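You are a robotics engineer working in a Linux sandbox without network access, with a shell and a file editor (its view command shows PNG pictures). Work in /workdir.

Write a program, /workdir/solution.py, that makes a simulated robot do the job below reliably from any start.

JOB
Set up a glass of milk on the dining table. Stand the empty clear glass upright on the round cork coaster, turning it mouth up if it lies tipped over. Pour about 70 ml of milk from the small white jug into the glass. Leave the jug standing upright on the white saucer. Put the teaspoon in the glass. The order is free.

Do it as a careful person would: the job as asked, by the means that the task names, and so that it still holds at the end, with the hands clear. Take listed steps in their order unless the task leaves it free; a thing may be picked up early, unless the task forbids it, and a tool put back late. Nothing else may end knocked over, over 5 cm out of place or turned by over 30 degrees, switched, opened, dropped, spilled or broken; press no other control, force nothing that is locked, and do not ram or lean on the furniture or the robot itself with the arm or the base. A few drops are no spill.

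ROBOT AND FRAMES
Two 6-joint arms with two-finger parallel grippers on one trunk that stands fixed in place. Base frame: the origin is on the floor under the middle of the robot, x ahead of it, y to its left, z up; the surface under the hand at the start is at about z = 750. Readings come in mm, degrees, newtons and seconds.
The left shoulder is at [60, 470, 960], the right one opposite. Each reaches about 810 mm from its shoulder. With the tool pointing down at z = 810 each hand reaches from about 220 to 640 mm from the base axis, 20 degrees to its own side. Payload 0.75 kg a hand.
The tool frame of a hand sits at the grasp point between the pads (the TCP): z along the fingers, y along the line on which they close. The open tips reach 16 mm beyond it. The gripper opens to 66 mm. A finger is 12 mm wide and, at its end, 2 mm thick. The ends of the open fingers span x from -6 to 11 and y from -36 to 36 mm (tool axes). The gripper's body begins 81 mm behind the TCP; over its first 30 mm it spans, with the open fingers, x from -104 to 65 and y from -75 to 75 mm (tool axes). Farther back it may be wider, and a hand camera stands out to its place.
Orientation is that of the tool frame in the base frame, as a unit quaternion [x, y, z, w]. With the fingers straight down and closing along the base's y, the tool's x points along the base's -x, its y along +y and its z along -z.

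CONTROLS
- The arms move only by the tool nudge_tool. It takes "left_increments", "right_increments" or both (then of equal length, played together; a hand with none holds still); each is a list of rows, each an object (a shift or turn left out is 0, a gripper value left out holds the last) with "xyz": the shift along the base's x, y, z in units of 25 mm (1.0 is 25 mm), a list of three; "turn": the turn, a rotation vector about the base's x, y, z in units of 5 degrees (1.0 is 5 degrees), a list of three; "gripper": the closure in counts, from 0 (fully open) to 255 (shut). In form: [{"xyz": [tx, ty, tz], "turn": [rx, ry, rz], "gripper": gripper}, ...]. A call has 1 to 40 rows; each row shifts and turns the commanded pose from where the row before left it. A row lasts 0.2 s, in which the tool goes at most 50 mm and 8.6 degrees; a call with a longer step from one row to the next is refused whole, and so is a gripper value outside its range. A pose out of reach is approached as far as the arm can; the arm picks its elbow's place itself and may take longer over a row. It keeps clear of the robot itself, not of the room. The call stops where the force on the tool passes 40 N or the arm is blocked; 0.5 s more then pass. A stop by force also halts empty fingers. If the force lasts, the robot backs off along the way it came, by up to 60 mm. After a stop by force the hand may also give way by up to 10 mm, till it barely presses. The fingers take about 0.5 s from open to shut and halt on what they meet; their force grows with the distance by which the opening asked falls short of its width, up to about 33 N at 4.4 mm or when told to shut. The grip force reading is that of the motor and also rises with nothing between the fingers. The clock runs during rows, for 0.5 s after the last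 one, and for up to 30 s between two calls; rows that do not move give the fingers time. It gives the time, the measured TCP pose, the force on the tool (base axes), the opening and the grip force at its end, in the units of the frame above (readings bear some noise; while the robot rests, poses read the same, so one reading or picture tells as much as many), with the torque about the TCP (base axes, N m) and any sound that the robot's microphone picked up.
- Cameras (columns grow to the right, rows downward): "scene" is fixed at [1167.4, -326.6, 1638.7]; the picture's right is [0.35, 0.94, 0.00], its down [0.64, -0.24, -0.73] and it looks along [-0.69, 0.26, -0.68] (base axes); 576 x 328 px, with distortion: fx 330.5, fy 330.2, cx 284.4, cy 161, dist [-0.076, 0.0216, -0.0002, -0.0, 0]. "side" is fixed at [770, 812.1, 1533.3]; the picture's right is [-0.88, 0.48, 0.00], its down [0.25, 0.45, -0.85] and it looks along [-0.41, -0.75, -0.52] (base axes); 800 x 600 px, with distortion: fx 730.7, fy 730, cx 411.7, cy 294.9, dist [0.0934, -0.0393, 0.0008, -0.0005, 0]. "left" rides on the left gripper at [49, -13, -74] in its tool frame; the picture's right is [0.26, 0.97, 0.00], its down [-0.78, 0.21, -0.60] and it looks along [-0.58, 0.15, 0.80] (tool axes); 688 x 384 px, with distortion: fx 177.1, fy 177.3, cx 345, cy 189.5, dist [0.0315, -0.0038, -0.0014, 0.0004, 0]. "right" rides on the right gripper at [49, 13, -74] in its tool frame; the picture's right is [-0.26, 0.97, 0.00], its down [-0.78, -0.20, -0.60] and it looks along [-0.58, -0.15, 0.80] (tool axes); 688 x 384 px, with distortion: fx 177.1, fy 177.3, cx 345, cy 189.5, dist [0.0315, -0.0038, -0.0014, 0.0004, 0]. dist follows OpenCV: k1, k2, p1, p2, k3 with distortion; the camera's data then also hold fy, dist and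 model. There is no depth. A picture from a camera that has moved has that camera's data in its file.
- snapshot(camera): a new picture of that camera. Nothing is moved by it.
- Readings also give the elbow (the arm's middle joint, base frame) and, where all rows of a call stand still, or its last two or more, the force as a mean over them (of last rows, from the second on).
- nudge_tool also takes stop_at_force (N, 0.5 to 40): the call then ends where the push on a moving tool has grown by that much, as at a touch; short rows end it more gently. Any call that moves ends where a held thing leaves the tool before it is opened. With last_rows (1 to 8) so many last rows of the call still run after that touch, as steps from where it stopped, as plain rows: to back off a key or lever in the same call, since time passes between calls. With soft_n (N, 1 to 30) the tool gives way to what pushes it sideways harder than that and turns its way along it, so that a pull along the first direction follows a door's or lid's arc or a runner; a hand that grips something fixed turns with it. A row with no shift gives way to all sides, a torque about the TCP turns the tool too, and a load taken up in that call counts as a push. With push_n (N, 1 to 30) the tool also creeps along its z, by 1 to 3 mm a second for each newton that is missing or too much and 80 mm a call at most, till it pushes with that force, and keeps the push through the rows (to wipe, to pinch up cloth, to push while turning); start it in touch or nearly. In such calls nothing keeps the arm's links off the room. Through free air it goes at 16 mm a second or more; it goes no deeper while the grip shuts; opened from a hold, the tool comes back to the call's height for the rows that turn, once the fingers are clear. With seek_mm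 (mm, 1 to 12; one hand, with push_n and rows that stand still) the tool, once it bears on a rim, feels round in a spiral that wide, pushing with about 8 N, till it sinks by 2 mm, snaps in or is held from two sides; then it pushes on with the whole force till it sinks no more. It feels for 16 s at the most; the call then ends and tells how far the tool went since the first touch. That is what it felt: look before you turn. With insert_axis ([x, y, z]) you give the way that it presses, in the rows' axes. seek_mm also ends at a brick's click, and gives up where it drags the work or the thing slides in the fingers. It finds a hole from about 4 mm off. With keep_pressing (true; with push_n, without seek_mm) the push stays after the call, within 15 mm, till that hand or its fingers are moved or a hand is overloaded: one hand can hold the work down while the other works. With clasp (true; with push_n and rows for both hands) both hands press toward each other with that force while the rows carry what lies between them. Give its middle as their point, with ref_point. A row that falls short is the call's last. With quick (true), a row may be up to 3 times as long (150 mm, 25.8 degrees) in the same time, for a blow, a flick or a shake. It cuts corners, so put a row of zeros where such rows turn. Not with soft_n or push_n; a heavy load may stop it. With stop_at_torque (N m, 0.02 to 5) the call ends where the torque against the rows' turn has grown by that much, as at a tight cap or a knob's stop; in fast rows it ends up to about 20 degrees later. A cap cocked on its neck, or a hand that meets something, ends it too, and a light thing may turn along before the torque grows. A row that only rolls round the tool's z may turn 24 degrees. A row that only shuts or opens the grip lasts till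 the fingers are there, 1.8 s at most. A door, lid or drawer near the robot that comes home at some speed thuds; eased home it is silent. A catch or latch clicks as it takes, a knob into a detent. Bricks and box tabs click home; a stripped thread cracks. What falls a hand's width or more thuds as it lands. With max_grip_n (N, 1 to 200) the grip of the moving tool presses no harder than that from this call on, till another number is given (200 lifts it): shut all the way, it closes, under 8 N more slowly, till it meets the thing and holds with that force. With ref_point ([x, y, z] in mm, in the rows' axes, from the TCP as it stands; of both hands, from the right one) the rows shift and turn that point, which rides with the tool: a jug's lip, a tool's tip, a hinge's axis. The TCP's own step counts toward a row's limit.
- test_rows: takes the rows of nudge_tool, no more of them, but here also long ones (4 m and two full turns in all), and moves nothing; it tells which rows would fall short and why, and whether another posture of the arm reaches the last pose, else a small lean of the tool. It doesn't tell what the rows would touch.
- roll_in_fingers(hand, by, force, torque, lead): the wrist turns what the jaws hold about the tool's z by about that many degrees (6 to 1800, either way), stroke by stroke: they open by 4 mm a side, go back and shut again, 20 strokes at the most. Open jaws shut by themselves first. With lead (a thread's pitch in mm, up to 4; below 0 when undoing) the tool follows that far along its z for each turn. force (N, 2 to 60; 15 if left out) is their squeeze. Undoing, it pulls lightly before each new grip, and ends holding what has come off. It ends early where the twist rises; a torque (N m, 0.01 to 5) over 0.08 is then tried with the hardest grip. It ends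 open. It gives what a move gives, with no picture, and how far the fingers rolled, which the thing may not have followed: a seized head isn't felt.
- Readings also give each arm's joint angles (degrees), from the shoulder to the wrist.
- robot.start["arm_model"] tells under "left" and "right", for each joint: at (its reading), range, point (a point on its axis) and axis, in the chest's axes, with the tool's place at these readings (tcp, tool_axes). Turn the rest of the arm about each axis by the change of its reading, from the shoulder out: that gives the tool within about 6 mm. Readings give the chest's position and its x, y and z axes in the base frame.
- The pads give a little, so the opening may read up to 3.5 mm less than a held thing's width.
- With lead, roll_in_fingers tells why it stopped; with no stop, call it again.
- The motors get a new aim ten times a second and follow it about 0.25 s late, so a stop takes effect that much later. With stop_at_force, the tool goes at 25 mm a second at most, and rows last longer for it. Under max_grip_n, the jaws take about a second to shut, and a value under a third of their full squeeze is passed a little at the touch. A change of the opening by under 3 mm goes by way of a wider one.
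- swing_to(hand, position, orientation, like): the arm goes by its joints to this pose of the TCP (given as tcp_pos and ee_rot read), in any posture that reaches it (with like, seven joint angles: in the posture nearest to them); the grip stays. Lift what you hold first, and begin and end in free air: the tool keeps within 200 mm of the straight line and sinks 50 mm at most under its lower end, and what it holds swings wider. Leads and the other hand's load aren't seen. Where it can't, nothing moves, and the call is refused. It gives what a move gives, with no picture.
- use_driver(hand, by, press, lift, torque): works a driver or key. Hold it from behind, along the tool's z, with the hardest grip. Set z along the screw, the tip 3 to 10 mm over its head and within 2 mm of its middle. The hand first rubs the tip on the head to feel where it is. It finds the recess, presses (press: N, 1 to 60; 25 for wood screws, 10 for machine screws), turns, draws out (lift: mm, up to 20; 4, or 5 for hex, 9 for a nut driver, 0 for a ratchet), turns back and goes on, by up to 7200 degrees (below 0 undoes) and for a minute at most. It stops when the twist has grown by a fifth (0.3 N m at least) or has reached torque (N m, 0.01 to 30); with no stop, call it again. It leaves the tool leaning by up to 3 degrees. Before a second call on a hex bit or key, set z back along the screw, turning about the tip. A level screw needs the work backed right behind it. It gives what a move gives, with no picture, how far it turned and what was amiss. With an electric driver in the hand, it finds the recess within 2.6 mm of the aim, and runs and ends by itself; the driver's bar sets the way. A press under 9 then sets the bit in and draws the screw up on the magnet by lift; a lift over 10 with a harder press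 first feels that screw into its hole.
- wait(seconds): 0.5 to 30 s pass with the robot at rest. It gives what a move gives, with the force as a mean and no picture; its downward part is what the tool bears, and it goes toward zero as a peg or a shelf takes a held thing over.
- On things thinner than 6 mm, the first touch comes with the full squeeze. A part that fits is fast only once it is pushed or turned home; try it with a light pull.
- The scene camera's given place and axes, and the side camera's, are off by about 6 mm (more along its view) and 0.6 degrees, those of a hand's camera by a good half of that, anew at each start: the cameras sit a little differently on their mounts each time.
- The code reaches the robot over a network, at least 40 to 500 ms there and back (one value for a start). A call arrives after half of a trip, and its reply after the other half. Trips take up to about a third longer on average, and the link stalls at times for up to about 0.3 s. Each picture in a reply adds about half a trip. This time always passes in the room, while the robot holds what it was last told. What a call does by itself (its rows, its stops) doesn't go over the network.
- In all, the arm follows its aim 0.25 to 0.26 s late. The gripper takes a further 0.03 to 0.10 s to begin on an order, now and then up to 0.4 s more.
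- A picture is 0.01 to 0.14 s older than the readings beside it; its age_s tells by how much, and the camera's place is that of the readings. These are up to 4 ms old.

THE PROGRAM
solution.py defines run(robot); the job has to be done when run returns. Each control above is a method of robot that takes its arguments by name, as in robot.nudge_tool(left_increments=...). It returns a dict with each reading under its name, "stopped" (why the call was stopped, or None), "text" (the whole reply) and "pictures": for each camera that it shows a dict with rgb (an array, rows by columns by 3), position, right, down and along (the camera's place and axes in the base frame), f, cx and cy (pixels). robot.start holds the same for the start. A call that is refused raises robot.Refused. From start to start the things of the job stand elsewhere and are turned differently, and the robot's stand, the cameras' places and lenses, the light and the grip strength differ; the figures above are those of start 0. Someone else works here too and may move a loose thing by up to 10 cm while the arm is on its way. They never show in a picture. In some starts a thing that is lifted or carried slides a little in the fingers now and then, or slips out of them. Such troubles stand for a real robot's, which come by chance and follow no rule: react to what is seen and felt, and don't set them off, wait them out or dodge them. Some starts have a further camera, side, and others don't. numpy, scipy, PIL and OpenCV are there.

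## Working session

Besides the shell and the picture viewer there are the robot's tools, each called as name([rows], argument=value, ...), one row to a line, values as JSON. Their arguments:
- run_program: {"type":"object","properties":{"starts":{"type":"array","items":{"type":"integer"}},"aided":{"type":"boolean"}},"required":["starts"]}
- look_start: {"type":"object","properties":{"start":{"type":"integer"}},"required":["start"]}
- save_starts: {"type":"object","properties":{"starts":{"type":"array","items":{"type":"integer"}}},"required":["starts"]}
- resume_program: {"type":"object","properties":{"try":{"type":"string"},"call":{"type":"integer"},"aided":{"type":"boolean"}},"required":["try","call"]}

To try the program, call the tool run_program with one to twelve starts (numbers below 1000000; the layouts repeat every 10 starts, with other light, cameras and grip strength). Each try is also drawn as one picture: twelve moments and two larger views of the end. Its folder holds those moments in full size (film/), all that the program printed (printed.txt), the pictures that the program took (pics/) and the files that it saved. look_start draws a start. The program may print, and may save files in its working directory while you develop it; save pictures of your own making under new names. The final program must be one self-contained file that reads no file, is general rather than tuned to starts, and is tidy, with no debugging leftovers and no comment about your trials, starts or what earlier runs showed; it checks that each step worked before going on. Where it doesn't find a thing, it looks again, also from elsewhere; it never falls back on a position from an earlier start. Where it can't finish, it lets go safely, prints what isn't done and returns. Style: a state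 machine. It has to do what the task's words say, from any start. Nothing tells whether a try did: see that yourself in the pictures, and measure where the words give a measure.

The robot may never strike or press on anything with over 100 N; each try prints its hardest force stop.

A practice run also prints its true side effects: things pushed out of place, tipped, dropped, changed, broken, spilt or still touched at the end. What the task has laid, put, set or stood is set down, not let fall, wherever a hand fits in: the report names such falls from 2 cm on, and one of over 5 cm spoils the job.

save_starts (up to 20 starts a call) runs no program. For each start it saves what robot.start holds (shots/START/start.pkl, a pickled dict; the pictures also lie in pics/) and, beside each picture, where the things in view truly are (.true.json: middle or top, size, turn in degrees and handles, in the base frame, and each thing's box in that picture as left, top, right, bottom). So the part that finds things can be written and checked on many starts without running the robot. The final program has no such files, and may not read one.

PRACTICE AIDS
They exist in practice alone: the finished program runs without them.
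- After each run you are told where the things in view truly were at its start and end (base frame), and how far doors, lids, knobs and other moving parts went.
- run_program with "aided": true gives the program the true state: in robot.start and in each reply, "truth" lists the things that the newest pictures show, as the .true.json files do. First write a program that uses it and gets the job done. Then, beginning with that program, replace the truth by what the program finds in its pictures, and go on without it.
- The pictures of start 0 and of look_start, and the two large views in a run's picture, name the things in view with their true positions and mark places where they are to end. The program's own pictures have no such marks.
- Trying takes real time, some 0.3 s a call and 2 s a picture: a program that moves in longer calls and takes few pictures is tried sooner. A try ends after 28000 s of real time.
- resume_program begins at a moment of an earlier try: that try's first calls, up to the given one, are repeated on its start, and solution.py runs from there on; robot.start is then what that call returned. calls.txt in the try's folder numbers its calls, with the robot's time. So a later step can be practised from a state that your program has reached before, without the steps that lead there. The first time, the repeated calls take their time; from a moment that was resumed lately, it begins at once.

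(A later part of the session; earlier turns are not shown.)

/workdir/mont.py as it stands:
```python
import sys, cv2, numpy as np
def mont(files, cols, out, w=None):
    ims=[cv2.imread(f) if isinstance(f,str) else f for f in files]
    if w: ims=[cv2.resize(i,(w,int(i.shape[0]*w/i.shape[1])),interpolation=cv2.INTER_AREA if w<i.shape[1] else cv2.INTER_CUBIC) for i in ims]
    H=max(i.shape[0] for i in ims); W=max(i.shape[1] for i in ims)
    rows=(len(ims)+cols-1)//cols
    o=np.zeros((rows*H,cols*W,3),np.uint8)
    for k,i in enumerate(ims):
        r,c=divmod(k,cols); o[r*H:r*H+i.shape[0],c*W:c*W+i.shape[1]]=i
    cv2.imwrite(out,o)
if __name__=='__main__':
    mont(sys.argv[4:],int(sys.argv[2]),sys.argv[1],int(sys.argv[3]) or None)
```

```bash
cd /workdir && cat src/e_belief.py dev/hx.py dev/e6.py dev/off.py mk.sh
```

```text
# ---------------------------------------------------------------- things, and the estimate of where they are

def cross_matrix(v):
    return np.array([[0, -v[2], v[1]], [v[2], 0, -v[0]], [-v[1], v[0], 0]])


def carried(offset):
    """How a twist about one point reads at another point, offset from it."""
    matrix = np.eye(6)
    matrix[:3, 3:] = -np.radians(cross_matrix(offset))
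    return matrix


class Thing:
    """An object with a known shape. It rests in the room, or rides in the frame of the hand that holds it."""

    size = 6

    def __init__(self, name, parts, channel, contrast):
        self.name, self.parts, self.channel, self.contrast = name, parts, channel, contrast
        self.place, self.holder = None, None
        self.corners = np.vstack(parts)
        self.planes = ConvexHull(self.corners).equations
        self.middle = (self.corners.min(axis=0) + self.corners.max(axis=0)) / 2
        self.opaque = True

    @property
    def pose(self):
        return self.holder.pose @ self.place if self.holder else self.place

    def links(self):
        """How errors in the estimate of each item move this thing."""
        if not self.holder:
            return [(self, np.eye(6))]
        tool = self.holder.pose
        (hand, matrix), = self.holder.links()
        return [(self, np.kron(np.eye(2), tool.R)), (hand, carried(self.pose.p - tool.p) @ matrix)]

    def correct(self, twist):
        self.place = self.place.nudged(twist)

    def marks(self, view, relative):
        """Sets of points of the thing to look for, each with its normals and the channel that shows it."""
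        return [view.silhouette(self.parts, relative) + (self.channel,)]


class Glass(Thing):
    """The glass shows as a pale veil, and its rim as a dark line when seen from the mouth's side."""

    def __init__(self):
        super().__init__('glass', loft([ring(GLASS_FOOT, 0, 48), ring(GLASS_RIM, GLASS_HEIGHT, 48)]), 'white', 0.035)
        self.opaque = False

    def marks(self, view, relative):
        points, normals = view.silhouette(self.parts, relative)
        eye = relative.inverse().p - GLASS_HEIGHT * UP
        if unit(eye)[2] < 0.3:
            return [(points, normals, 'white')]
        rim = view.silhouette([ring(GLASS_RIM, GLASS_HEIGHT, 48)], relative)
        below = points[:, 2] < GLASS_HEIGHT - 2
        return [(points[below], normals[below], 'white'), rim + ('line',)]


def screened(eye, points, things):
    """Which points have one of the opaque things between them and the eye."""
    hidden = np.zeros(len(points), bool)
    for thing in things:
        if thing.opaque:
            inside = thing.pose.inverse()
            hidden |= behind_planes(inside(eye), inside(points + 4 * UP), thing.planes)
    return hidden


class Sighting:
    """The outcome of fitting things to one picture."""

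    def __init__(self, view, things):
        self.view, self.things = view, things
        self.twists = np.zeros(6 + 6 * len(things))
        self.information = np.zeros((len(self.twists),) * 2)
        self.pull = np.zeros(len(self.twists))
        self.match = {thing: 0.0 for thing in things}
        self.count = {thing: 0 for thing in things}
        self.shown = {thing: 0.0 for thing in things}


class Belief:
    """One Gaussian estimate of the hands' reading errors and the places of all things."""

    def __init__(self, items):
        ends = np.cumsum([item.size for item in items])
        self.slots = {item: slice(end - item.size, end) for item, end in zip(items, ends)}
        self.cov = np.zeros((ends[-1], ends[-1]))

    def restart(self, item, spread):
        """Forgets what ties the item to the others and gives it this spread."""
        slot = self.slots[item]
        self.cov[slot, :] = self.cov[:, slot] = 0.0
        self.loosen(item, spread)

    def loosen(self, item, spread, keep=1.0):
        slot = self.slots[item]
        self.cov[slot, :] *= np.reshape(keep, (-1, 1))
        self.cov[:, slot] *= keep
        self.cov[slot, slot] += np.diag(np.square(spread))

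    def mapping(self, items):
        matrix = np.zeros((6 * len(items), len(self.cov)))
        for k, item in enumerate(items):
            for owner, block in item.links():
                matrix[6 * k:6 * k + 6, self.slots[owner]] += block
        return matrix

    def fit(self, view, things, screens=()):
        """Fits the things' outlines to the picture from coarse to fine, without changing the estimate."""
        sighting = Sighting(view, things)
        mapping = self.mapping([view.camera] + things)
        prior = mapping @ self.cov @ mapping.T
        for narrowing in (1.0, 0.6, 0.3, 0.1, 0.0):
            start = sighting.twists
            rows, misses, reaches, owners = self.measure(sighting, prior * narrowing ** 2, screens)
            for _ in range(4):
                left = misses + rows @ (sighting.twists - start)
                weight = 1 / (1 + (left / np.maximum(0.6, reaches / 4)) ** 2) / np.maximum(1.5, reaches / 2) ** 2
                sighting.information = rows.T @ (rows * weight[:, None])
                sighting.pull = sighting.information @ start - rows.T @ (weight * misses)
                sighting.twists = prior @ np.linalg.solve(np.eye(len(prior)) + sighting.information @ prior,
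                                                          sighting.pull)
        close = np.abs(misses + rows @ (sighting.twists - start)) < 1.0
        for k, thing in enumerate(things):
            sighting.match[thing] = close[owners == k].sum() / max(sighting.count[thing], 1)
        return sighting

    @staticmethod
    def measure(sighting, doubt, screens):
        """Each found edge's miss, and how it changes with the twists of the camera and the things.

        Misses are counted in pixels, or in 0.7 mm where a thing is so near that this is more."""
        view, twists = sighting.view, sighting.twists
        pivot = view.camera.pose.p
        eye = view.pose.turned(twists[3:6], pivot).shifted(twists[:3])
        back = eye.inverse()
        rows, notes = [np.zeros((0, len(twists)))], [np.zeros((0, 3))]
        for k, thing in enumerate(sighting.things):
            pose = thing.pose.nudged(twists[6 * k + 6:6 * k + 12])
            sighting.count[thing], whole = 0, 0
            for points, normals, channel in thing.marks(view, back @ pose):
                points, whole = pose(points), whole + len(points)
                seen = view.shows(back(points)) & ~screened(eye.p, points, [s for s in screens if s is not thing])
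                sighting.count[thing] += seen.sum()
                if not seen.any():
                    continue
                points, normals = points[seen], normals[seen]
                pixels = view.pixels(back(points))
                slope = np.stack([((view.pixels(back(points + 0.1 * axis)) - pixels) * normals).sum(axis=1) / 0.1
                                  for axis in np.eye(3)], axis=1)
                scale = np.maximum(1.0, 0.7 * np.linalg.norm(slope, axis=1, keepdims=True))
                slope /= scale
                block = np.zeros((len(points), len(twists)))
                block[:, :6] = -np.c_[slope, np.radians(np.cross(points - pivot, slope))]
                block[:, 6 * k + 6:6 * k + 12] = np.c_[slope, np.radians(np.cross(points - pose.p, slope))]
                reach = np.clip(np.round(3 * np.sqrt(abs(np.mean(((block @ doubt) * block).sum(axis=1))))), 3, 24)
                offset, contrast = view.edges(channel, pixels, normals * scale, reach)
                found = contrast > thing.contrast
                rows.append(block[found])
                notes.append(np.c_[-offset, np.full(len(offset), reach), np.full(len(offset), k)][found])
            sighting.shown[thing] = sighting.count[thing] / max(whole, 1)
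        return (np.vstack(rows), *np.vstack(notes).T)

    def accept(self, sighting):
        mapping = self.mapping([sighting.view.camera] + sighting.things)
        shared = self.cov @ mapping.T
        gain = shared @ np.linalg.inv(np.eye(len(mapping)) + sighting.information @ mapping @ shared)
        self.cov -= gain @ sighting.information @ shared.T
        self.cov = (self.cov + self.cov.T) / 2
        change = gain @ sighting.pull
        for item, slot in self.slots.items():
            if change[slot].any():
                item.correct(change[slot])
        sighting.view.pose = sighting.view.camera.eye


class Hand(Arm):
    """An arm whose readings are corrected by what its camera has seen.

    The correction is made of joint offsets, a fixed offset of the tool, and a rest that fades with travel."""

    size = 18
    PASSING = np.array([1.8, 1.8, 1.8, 0.3, 0.3, 0.3])
    SPREAD = np.r_[[2.0] * 6, [4.0] * 3, [1.5] * 3, PASSING]

    def __init__(self, robot, side):
        super().__init__(robot, side)
        self.errors = np.zeros(self.size)
        self.given_mount = self.reading.inverse() @ camera_pose(robot.start['pictures'][side])
        self.mount = self.given_mount
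        self.last_look, self.load = self.reading, None

    def true_pose(self, q):
        e = self.errors
        return (self.forward(q + e[:6]) @ Pose(e[6:9], turn(e[9:12]))).nudged(e[12:])

    def solve(self, pose):
        """The joint readings at which the tool truly has this pose."""
        e = self.errors
        return self.joints(pose.nudged(-e[12:]) @ Pose(e[6:9], turn(e[9:12])).inverse()) - e[:6]

    @property
    def pose(self):
        return self.true_pose(self.q)

    @property
    def eye(self):
        return self.pose @ self.mount

    def links(self):
        elbow, wrist, axes, tool = self.chain(self.q + self.errors[:6])
        origins = np.array([self.shoulder, self.shoulder, elbow, wrist, wrist, wrist])
        joints = np.c_[np.radians(np.cross(axes, tool.p - origins)), axes].T
        return [(self, np.hstack([joints, np.kron(np.eye(2), tool.R), np.eye(6)]))]

    def correct(self, change):
        self.errors += change

    def photograph(self, belief):
        picture = self.robot.snapshot(camera=self.side)['pictures'][self.side]
        self.reading = camera_pose(picture) @ self.given_mount.inverse()
        self.q = self.joints(self.reading)
        length, angle = self.last_look.gap(self.reading)
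        keep = np.exp(-0.08 - length / 400 - angle / 90)
        self.errors[12:] *= keep
        belief.loosen(self, np.r_[np.zeros(12), self.PASSING * np.sqrt(1 - keep ** 2)], np.r_[np.ones(12), [keep] * 6])
        self.last_look = self.reading
        return View(picture, self)


# ---- experiment harness
import pickle, traceback
np.set_printoptions(suppress=True,linewidth=220,precision=1)
class Log:
    def __init__(s,robot): s.robot=robot; s.start=robot.start; s.Refused=robot.Refused; s.log=[('start',robot.start,None)]; s.tag=''; s.out=open('notes.txt','w')
    def __getattr__(s,name):
        f=getattr(s.robot,name)
        def call(**kw):
            r=f(**kw); s.log.append((s.tag,r,{'call':name,'kw':kw})); return r
        return call
    def truth(s): return [t for tag,r,c in s.log for t in r.get('truth',[]) or []][::-1]
    def true(s,name): return next(t for t in s.truth() if t['name']==name)
    def note(s,*a): print('[%d %.0fs]'%(len(s.log)-1,next(r['time_s'] for t,r,c in s.log[::-1] if 'time_s' in r)),*a,file=s.out,flush=True)
    def save(s): pickle.dump(s.log,open('log.pkl','wb'))
def lying(c,hd):
    R=rot_z(hd)@rot_y(90-np.degrees(np.arctan((GLASS_RIM-GLASS_FOOT)/92))); p=np.array([c[0],c[1],0.])-46*R[:,2]; p[2]=750+GLASS_FOOT*abs(R[2,0]); return Pose(p,R)
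def true_poses(T):
    T={t['name']:t for t in T[::-1]}; o={}
    if 'milk jug' in T: j=T['milk jug']; o['jug']=Pose(np.r_[j['centre'][:2],j['centre'][2]-50]-18.1*towards(j['yaw']),rot_z(j['yaw']))
    for n in('saucer','coaster'):
        if n in T: o[n]=Pose(np.r_[T[n]['top'][:2],750])
    if 'teaspoon' in T: t=T['teaspoon']; o['spoon']=Pose(np.r_[t['centre'][:2],750],rot_z(t['yaw']))
    if 'lid' in T: o['tin']=Pose(np.r_[T['lid']['centre'][:2],750],rot_z(T['lid']['yaw']))
    if 'tumbler' in T: g=T['tumbler']; o['glass']=lying(g['centre'],180) if g['tilt']>45 else Pose(np.r_[g['centre'][:2],g['centre'][2]-46])
    return o
def overlay(view,things,k=2,gamma=.7):
    im=cv2.resize((255*(view.rgb/255.)**gamma).astype(np.uint8)[...,::-1],None,fx=k,fy=k,interpolation=cv2.INTER_CUBIC)
    for t in things:
        if t.place is None: continue
        rel=view.pose.inverse()@t.pose
        for X,N,line in t.marks(view,rel):
            if len(X):
                c=rel(X)
                for u,v in view.pixels(c[view.shows(c)]): cv2.circle(im,(int(((u+.5)*k-.5)*16),int(((v+.5)*k-.5)*16)),11,(0,0,255) if line=='line' else (0,255,0),-1,cv2.LINE_AA,4)
    return im
class X:
    def __init__(s,robot):
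        s.r=Log(robot); s.L,s.R=Hand(s.r,'left'),Hand(s.r,'right'); s.n=0
        s.T=[Thing('saucer',loft([ring(73.8,16.3,48),ring(75.3,18.3,48)]),'white',.06),Thing('coaster',loft([ring(49.2,0,48),ring(49.2,6,48)]),'red',.06),Thing('jug',jug_parts(),'white',.06),Glass(),Thing('spoon',spoon_parts(),'white',.06),Thing('tin',tin_parts(),'plain',.04)]
        s.saucer,s.coaster,s.jug,s.glass,s.spoon,s.tin=s.T; s.B=Belief([s.L,s.R]+s.T)
        tp=true_poses(robot.start['truth']); tp.setdefault('tin',Pose([600,-100,750]))
        for h in (s.L,s.R): s.B.restart(h,h.SPREAD)
        for t in s.T: t.place=tp[t.name]; s.B.restart(t,[3,3,0,0,0,0 if t.name in('saucer','coaster') else 15 if t.name=='glass' else 3])
    def cal(s,h):
        s.swing(h,Pose([450,-470*h.sign,1170],pointing(0,50)),0); V=[h.photograph(s.B)]; h.grip(24); V.append(h.photograph(s.B)); h.grip(66)
        h.mount,q=fit_mount(h.mount,V); s.r.note('mount',h.given_mount.twist_to(h.mount),q)
    def swing(s,h,pose,within=1.5,**kw):
        q0,q1=h.wanted,h.solve(pose); s.r.note('swing',h.side,q1,h.slack(q1)); assert h.slack(q1)>-3; n=2
        while True:
            Q=np.linspace(q0,q1,n+1); P=[h.forward(q) for q in Q]
            if max(max(a.gap(b)[0]/28,a.gap(b)[1]/6) for a,b in zip(P,P[1:]))<1: break
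            n+=1
        h.run(Q[1:],**kw); s.fin(h,within)
    def fin(s,h,within):
        e0=h.forward(h.wanted).twist_to(h.reading); n=len(s.r.log)
        if within: h.settle(within)
        s.r.note('  ',h.side,'err',e0,'->',len(s.r.log)-n,h.forward(h.wanted).twist_to(h.reading),'bias',h.bias,'w',h.width,h.squeeze)
    def glide(s,h,pose,within=1.,step=12,angle=3,**kw):
        s.path(h,h.true_pose(h.wanted).line_to(pose,step,angle),within,**kw)
    def path(s,h,poses,within=1.,**kw):
        Q=[h.solve(p) for p in poses]; assert min(h.slack(q) for q in Q)>-5,Q
        assert np.abs(np.diff([h.wanted]+Q,axis=0)).max()<35,Q
        h.run(Q,**kw); s.fin(h,within)
    def look(s,h,tag='',reaches=(8,4,2,2),things=None):
        s.r.tag=tag; v=h.photograph(s.B); T=things or [t for t in s.T if t.place is not None]; g=s.B.fit(v,T,T); s.B.accept(g); s.n+=1
        s.r.log[-1][2].update(eye=(h.eye.p,h.eye.R),tool=(h.pose.p,h.pose.R),mount=(h.mount.p,h.mount.R),poses={t.name:(t.pose.p,t.pose.R) for t in T})
        s.r.note('look',s.n,tag,h.side,g.twists[:6],' '.join('%s %d %.2f'%(t.name,g.count[t],g.match[t]) for t in T if g.count[t])); cv2.imwrite('o%03d.jpg'%s.n,overlay(v,T)); return g
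    def show(s,name,thing):
        t=s.r.true(name); s.r.note('   TRUE',name,t['centre'],'yaw',t['yaw'],'tilt',t['tilt'],'| est',thing.pose(thing.middle),'yaw %.1f tilt %.1f'%(thing.pose.yaw,thing.pose.tilt))
    def take(s,h,t): t.place=h.pose.inverse()@t.pose; t.holder=h; s.B.restart(t,[3,3,3,4,4,4])
    def drop(s,t):
        P=t.pose; t.holder=None; t.place=Pose(np.r_[P.p[:2],s.rest],rot_z(P.yaw)); s.B.restart(t,[3,3,0,0,0,3 if t is not s.glass else 0])
    def lower(s,h,t,z,extra=6):
        """step down till the readings stall"""
        h.settle(1.); goal=h.true_pose(h.wanted); bias=h.bias.copy()
        for k in range(14):
            goal=goal.shifted([0,0,-3]); h.run([h.solve(goal)]); h.bias=bias.copy()
            lag=h.pose.p[2]-goal.p[2]; low=t.pose(t.corners)[:,2].min()-z
            s.r.note('    down low %.1f lag %.1f'%(low,lag),goal.twist_to(h.pose),s.r.log[-1][1][h.side+'_wrist_force'])
            if lag>extra and low<6: break
def run(robot):
    x=X(robot)
    try: experiment(x)
    except Exception: x.r.note(traceback.format_exc()); print(traceback.format_exc()[-600:])
    x.r.save()
def experiment(x):
    L,R=x.L,x.R
    for h in (L,R):
        x.cal(h)
    for p,Rm in (([380,-330,1050],pointing(-60,10)),([380,-200,1000],pointing(0,0)),([400,-250,980],pointing(40,30,90))):
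        x.swing(R,Pose(p,Rm),0); x.look(R,'survey')
    for p,Rm in (([380,200,1050],pointing(-60,0)),([380,100,1000],pointing(-40,10)),([400,150,980],pointing(-60,30,-90))):
        x.swing(L,Pose(p,Rm),0); x.look(L,'survey')
    x.swing(L,Pose([400,230,900],pointing(-90,50,0)),0); x.look(L)
    def grasp(back=0,pitch=20):
        G=x.glass.pose; hd=heading(-G.R[:,2]); wall=G([-GLASS_RIM+2,0,92-22]); Rm=pointing(hd,90-pitch,-90)
        return Pose(wall-(16+back)*Rm[:,2]-3*Rm[:,0],Rm)
    x.swing(R,grasp(70).shifted([0,0,110])); x.look(R,'pre'); x.glide(R,grasp(70)); x.look(R,'pre'); R.grip(30)
    x.glide(R,grasp(40)); x.look(R,'pre'); x.glide(R,grasp(20),step=6); x.glide(R,grasp(0),step=6); x.look(R,'at'); x.show('tumbler',x.glass)
    R.grip(0); x.fin(R,0); x.take(R,x.glass); x.B.restart(x.glass,[3,3,3,8,8,8]); x.look(R,'held'); x.show('tumbler',x.glass); x.r.note(x.glass.place.p,x.glass.place.R)
    x.glide(R,R.true_pose(R.wanted).shifted([-10,0,40]),step=6); x.B.restart(x.glass,[4,4,4,8,8,8]); x.look(R,'held'); x.show('tumbler',x.glass); x.r.note(x.glass.place.p,x.glass.place.R.round(3).tolist())
    def upright(p,hd):
        G=x.glass.pose; ax=G.R[:,2]; v=np.cross(ax,UP); v=unit(v)*np.degrees(np.arccos(ax[2])); T=R.pose.turned(v); T=T.turned([0,0,hd]); return T.shifted(p-(T@x.glass.place).p)
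    x.glide(R,upright(np.array([400,-60,800.]),0),step=10,angle=4); x.B.restart(x.glass,[3,3,3,3,3,3]); x.look(R,'held'); x.show('tumbler',x.glass); x.r.note(x.glass.place.p,x.glass.place.R.round(3).tolist())
    x.glide(R,upright(x.coaster.pose.p+[0,0,30],0),step=10); x.look(R,'held'); x.show('tumbler',x.glass)
    x.glide(R,upright(x.coaster.pose.p+[0,0,16],0),step=4); x.lower(R,x.glass,756); x.look(R,'down'); x.show('tumbler',x.glass)
    x.rest=756; x.drop(x.glass); R.grip(24); x.fin(R,0); x.look(R,'open'); x.show('tumbler',x.glass); R.wanted=R.q
    x.glide(R,R.pose.shifted([0,0,45]),3,step=6); x.look(R); R.grip(66)
    x.glide(R,R.pose.shifted([-30,-60,50]),0); x.look(R,'up')
    c=x.glass.pose.p
    x.swing(R,Pose([350,-300,1000],pointing(0,0)),0)
    Rm=pointing(-70,55); x.swing(L,Pose(c+[0,0,70]-150*Rm[:,2]-20*Rm[:,0],Rm),0); x.look(L,'up')
    import os; depth={'6':24,'16':32}.get(os.getcwd().split('start')[-1],28)
    def hold(psi,side):
        Rm=pointing(psi+180,5,side*90); return Pose(29*towards(psi)+[0,0,99-depth]-16*Rm[:,2]-3*Rm[:,0],Rm)
    def pour(tilt,back=14,up=22):
        Rm=rot_z(10)@rot_y(-tilt); return Pose(x.glass.pose([0,0,92+up])+back*towards(10)-Rm@JUG_LIP,Rm)
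    def score(o):
        G=hold(*o); Q=[R.solve(J@G) for J in (x.jug.pose,pour(35,50,35),pour(50),pour(65),pour(80))]
        return min(R.slack(q) for q in Q) if np.abs(np.diff(Q[1:],axis=0)).max()<90 else -99
    o=max(itertools.product((42,-42),(1,-1)),key=score); x.r.note(o,score(o),depth)
    def jg(up=0): G=x.jug.pose@hold(*o); return G.shifted(-up*G.R[:,2])
    x.swing(R,jg(80)); x.look(R,'jug'); R.grip(28); x.glide(R,jg(45)); x.look(R,'jug'); x.glide(R,jg(22),step=6); x.glide(R,jg(0),step=6); x.look(R,'jug'); x.show('milk jug',x.jug)
    def held(s=2): x.B.restart(x.jug,[s,s,s,s,s,s]); x.look(R,'held'); x.show('milk jug',x.jug); x.r.note(x.jug.place.p,turn_vector(x.jug.place.R@g0.R.T))
    R.grip(0); x.fin(R,0); x.take(R,x.jug); g0=x.jug.place; held(3)
    x.glide(R,R.true_pose(R.wanted).shifted([0,0,25]),step=5); held(3)
    def carry(J,**kw): x.glide(R,J@x.jug.place.inverse(),**kw)
    J=Pose([400,-170,790],rot_z(10)); x.swing(R,J@x.jug.place.inverse()); held()
    carry(pour(25,70,25).shifted([-20,-70,0]),step=8,angle=2); held()
    carry(pour(35,50,35),step=8,angle=2); held(); x.look(L,'pour')
    carry(pour(40,14,35),step=5,angle=2); held(); x.look(L,'pour')
    for t in range(44,80,3):
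        carry(pour(t,14,max(22,35-(t-40)*.7)),step=3,angle=1,within=2.5); x.r.wait(seconds=2); x.look(L,'pour'); held(1); x.r.note('tilt',t,{k:v for k,v in x.r.true('tumbler').items() if k not in('name','size','yaw','foot_top_z')})
    carry(pour(40,14,35),step=5,angle=3); x.look(L,'pour')
    carry(pour(35,50,35),step=8,angle=2); carry(pour(25,70,25).shifted([-20,-70,0]),step=8,angle=2); carry(J); held()
    S=Pose(x.saucer.pose.p+[0,0,35],rot_z(10)); x.swing(R,Pose([400,-240,790],rot_z(10))@x.jug.place.inverse()); carry(S); held()
    carry(Pose(x.saucer.pose.p+[0,0,14],rot_z(10)),step=4); x.lower(R,x.jug,756,12); x.look(R,'down'); x.show('milk jug',x.jug)
    x.rest=756; x.drop(x.jug); R.grip(28); x.fin(R,0); x.look(R,'open'); x.show('milk jug',x.jug); R.wanted=R.q
    x.glide(R,jg(60),step=6); x.look(R); x.show('milk jug',x.jug); x.look(L,'pour')
import sys; sys.path[:0]=['/workdir/dev','/workdir']
import glob,pickle
for f in sorted(glob.glob('/workdir/src/[a-y]_*.py')): exec(compile(open(f).read(),f,'exec'))
from vis0 import up,dots,pics
from mont import mont
np.set_printoptions(suppress=True,linewidth=220,precision=2)
class Fake:
    Refused=RuntimeError
    def __init__(s,start): s.start=start
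    def snapshot(s,camera): return {'pictures':{camera:s.next}}
def lying(c,hd):
    R=rot_z(hd)@rot_y(90-np.degrees(np.arctan((GLASS_RIM-GLASS_FOOT)/92))); p=np.array([c[0],c[1],0.])-46*R[:,2]; p[2]=750+GLASS_FOOT*abs(R[2,0]); return Pose(p,R)
def true_poses(T):
    T={t['name']:t for t in T[::-1]}; o={}
    if 'milk jug' in T: j=T['milk jug']; o['jug']=Pose(np.r_[j['centre'][:2],j['centre'][2]-50]-18.1*towards(j['yaw']),rot_z(j['yaw']))
    for n in('saucer','coaster'):
        if n in T: o[n]=Pose(np.r_[T[n]['top'][:2],750])
    if 'teaspoon' in T: t=T['teaspoon']; o['spoon']=Pose(np.r_[t['centre'][:2],750],rot_z(t['yaw']))
    if 'lid' in T: o['tin']=Pose(np.r_[T['lid']['centre'][:2],750],rot_z(T['lid']['yaw']))
    if 'tumbler' in T: g=T['tumbler']; o['glass']=lying(g['centre'],180) if g['tilt']>45 else Pose(np.r_[g['centre'][:2],g['centre'][2]-46])
    return o
def make_things():
    return [Thing('saucer',loft([ring(73.8,16.3,48),ring(75.3,18.3,48)]),'white',.06),Thing('coaster',loft([ring(49.2,0,48),ring(49.2,6,48)]),'red',.06),Thing('jug',jug_parts(),'white',.06),Glass(),Thing('spoon',spoon_parts(),'white',.06),Thing('tin',tin_parts(),'plain',.04)]
def overlay(view,things,k=2,gamma=.7):
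    im=up(view.rgb,k,gamma)
    for t in things:
        if t.place is None: continue
        rel=view.pose.inverse()@t.pose
        for X,N,line in t.marks(view,rel):
            if len(X): c=rel(X); dots(im,view.pixels(c[view.shows(c)]),k,(0,0,255) if line=='line' else (0,255,0),.7)
    return im
#!/bin/bash
cd /workdir; cat src/[a-e]_*.py dev/hx.py dev/$1.py > solution.py
```

```bash
cd /workdir && ls runs runs/009_start16 | head -80; cat runs/009_start16/notes.txt | tail -20; cat > /tmp/a.py <<'E'
import pickle,numpy as np
L=pickle.load(open('/workdir/runs/009_start16/log.pkl','rb'))
for tag,r,c in L[-14:]:
    print(tag,c['call'],len(c['kw'].get('right_increments',[])),r.get('stopped'),r.get('right_tcp_pos'),r.get('right_wrist_force'),r.get('right_ft_torque'),r.get('right_joint angles'))
print(L[-1][1]['text'])
print(L[-1][2])
E
python /tmp/a.py
```

```text
runs:
002_start1
003_start1
004_start1
005_start1
005_start24
005_start36
006_start6
007_start6
008_start6
009_start16
009_start6

runs/009_start16:
calls.txt
film
film.png
log.pkl
notes.txt
o001.jpg
o002.jpg
o003.jpg
o004.jpg
o005.jpg
o006.jpg
o007.jpg
o008.jpg
o009.jpg
o010.jpg
o011.jpg
o012.jpg
o013.jpg
o014.jpg
o015.jpg
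pics
printed.txt
solution.py
[66 92s] Traceback (most recent call last):
  File "solution.py", line 781, in run
    try: experiment(x)
         ~~~~~~~~~~^^^
  File "solution.py", line 804, in experiment
    x.glide(R,upright(x.coaster.pose.p+[0,0,16],0),step=4); x.lower(R,x.glass,756); x.look(R,'down'); x.show('tumbler',x.glass)
    ~~~~~~~^^^^^^^^^^^^^^^^^^^^^^^^^^^^^^^^^^^^^^^^^^^^^^^
  File "solution.py", line 757, in glide
    s.path(h,h.true_pose(h.wanted).line_to(pose,step,angle),within,**kw)
    ~~~~~~^^^^^^^^^^^^^^^^^^^^^^^^^^^^^^^^^^^^^^^^^^^^^^^^^^^^^^^^^^^^^^
  File "solution.py", line 761, in path
    h.run(Q,**kw); s.fin(h,within)
    ~~~~~^^^^^^^^
  File "solution.py", line 211, in run
    self.send(rows, grip, **options)
    ~~~~~~~~~^^^^^^^^^^^^^^^^^^^^^^^
  File "solution.py", line 234, in send
    raise Setback(f'the {self.side} arm was stopped: {reply["stopped"]}')
<run_path>.Setback: the right arm was stopped: stopped in row 4 (right hand): the force on the tool passed its limit at 40 N (the readings are from after the stop); the commanded pose is now the measured one

held nudge_tool 1 None [442.6, -96.2, 876.4] [2.3, 3.9, 2.9] [0.05, 0.33, 0.05] [62.8, 36.1, 0.0, 101.7, -94.5, 58.2, 45.3]
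held nudge_tool 1 None [443.0, -97.3, 875.9] [0.7, 4.8, 1.0] [0.02, 0.01, 0.03] [62.7, 36.1, 0.0, 101.7, -94.5, 58.2, 44.7]
held snapshot 0 None None None None None
held nudge_tool 19 None [432.9, -70.3, 879.8] [-22.5, -20.7, -4.6] [0.07, -0.34, -0.07] [44.0, 48.2, 0.0, 49.3, 8.1, 86.9, -43.3]
held nudge_tool 1 None [437.2, -68.1, 879.7] [20.4, 19.4, -4.5] [-0.2, 0.22, 0.02] [44.0, 48.1, 0.0, 49.2, 7.9, 85.7, -43.9]
held nudge_tool 1 None [437.8, -66.5, 889.4] [19.8, 16.8, -4.9] [-0.13, 0.09, 0.06] [44.0, 47.1, 0.0, 49.4, 7.9, 85.4, -43.7]
held nudge_tool 1 None [436.4, -66.2, 888.6] [4.4, 2.5, 0.6] [0.17, -0.23, 0.0] [44.2, 47.0, 0.0, 49.7, 7.9, 85.3, -43.6]
held nudge_tool 1 None [435.2, -67.1, 888.9] [-18.6, -17.6, -6.7] [0.3, -0.27, -0.02] [44.2, 47.0, 0.0, 49.6, 7.9, 85.8, -43.6]
held nudge_tool 1 None [436.3, -66.2, 888.9] [-0.6, 0.0, 1.7] [-0.2, 0.23, 0.02] [44.2, 47.0, 0.0, 49.6, 7.8, 85.4, -43.6]
held snapshot 0 None None None None None
held nudge_tool 9 None [380.9, -3.0, 868.5] [-22.1, -29.2, -4.8] [0.29, -0.22, -0.02] [53.4, 57.6, 0.0, 33.3, 5.9, 94.6, -32.9]
held nudge_tool 1 None [380.4, -1.8, 866.9] [-21.6, -28.8, -4.4] [0.2, -0.39, -0.02] [53.5, 58.7, 0.0, 31.5, 6.1, 95.7, -32.8]
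held snapshot 0 None None None None None
held nudge_tool 4 stopped in row 4 (right hand): the force on the tool passed its limit at 40 N (the readings are from after the stop); the commanded pose is now the measured one [378.8, -5.8, 848.1] [11.4, 16.3, 0.6] [-0.19, 0.2, 0.06] [53.5, 58.4, 0.0, 35.6, 5.8, 92.8, -33.3]
time_s: 92.2
left_tcp_pos: [402.5, 230.2, 904.0]
left_ee_rot: [0.626, 0.645, -0.313, 0.307]
left_wrist_force: [-2.9, -0.5, -0.8]
left_ft_torque: [0.02, -0.03, 0.08]
left_gripper_width: 66.2
left_grasp_force: 0.0
left_joint angles: [13.6, 14.9, 0.0, 118.8, 67.5, 55.7, -120.4]
left_elbow: [190.2, 437.8, 1236.2]
right_tcp_pos: [378.8, -5.8, 848.1]
right_ee_rot: [-0.684, 0.725, 0.04, -0.067]
right_wrist_force: [11.4, 16.3, 0.6]
right_ft_torque: [-0.19, 0.2, 0.06]
right_gripper_width: 3.9
right_grasp_force: 33.1
right_joint angles: [53.5, 58.4, 0.0, 35.6, 5.8, 92.8, -33.3]
right_elbow: [229.7, -240.6, 1065.1]
right joints allow a turn about the tool's z of: [200.0, -140.0]
chest position: [0.0, 0.0, 960.1]
chest axes: [[1.0, 0.0, 0.0], [0.0, 1.0, 0.0], [0.0, 0.0, 1.0]]
stops so far: 1, the hardest at 40 N
stopped in row 4 (right hand): the force on the tool passed its limit at 40 N (the readings are from after the stop); the commanded pose is now the measured one
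{'call': 'nudge_tool', 'kw': {'right_increments': [{'xyz': [0.04925519713008498, 0.030112516217312636, 0.6353228439687746], 'turn': [0.27226653011106083, -0.22503888189276217, 0.036700587789968785]}, {'xyz': [-0.007377374861068802, -0.01929784534215459, -0.1231029853339578], 'turn': [-0.007958306239205548, 0.00558634755037093, -0.011825297292610733]}, {'xyz': [-0.007515132055857521, -0.019552739346120306, -0.1232077986391232], 'turn': [-0.007982739711688783, 0.005545207972925251, -0.011771861306783264]}, {'xyz': [-0.007635683708301712, -0.01977668100527092, -0.12330169750470305], 'turn': [-0.008004140957815082, 0.005509040307685651, -0.011725080819857552]}]}}
```

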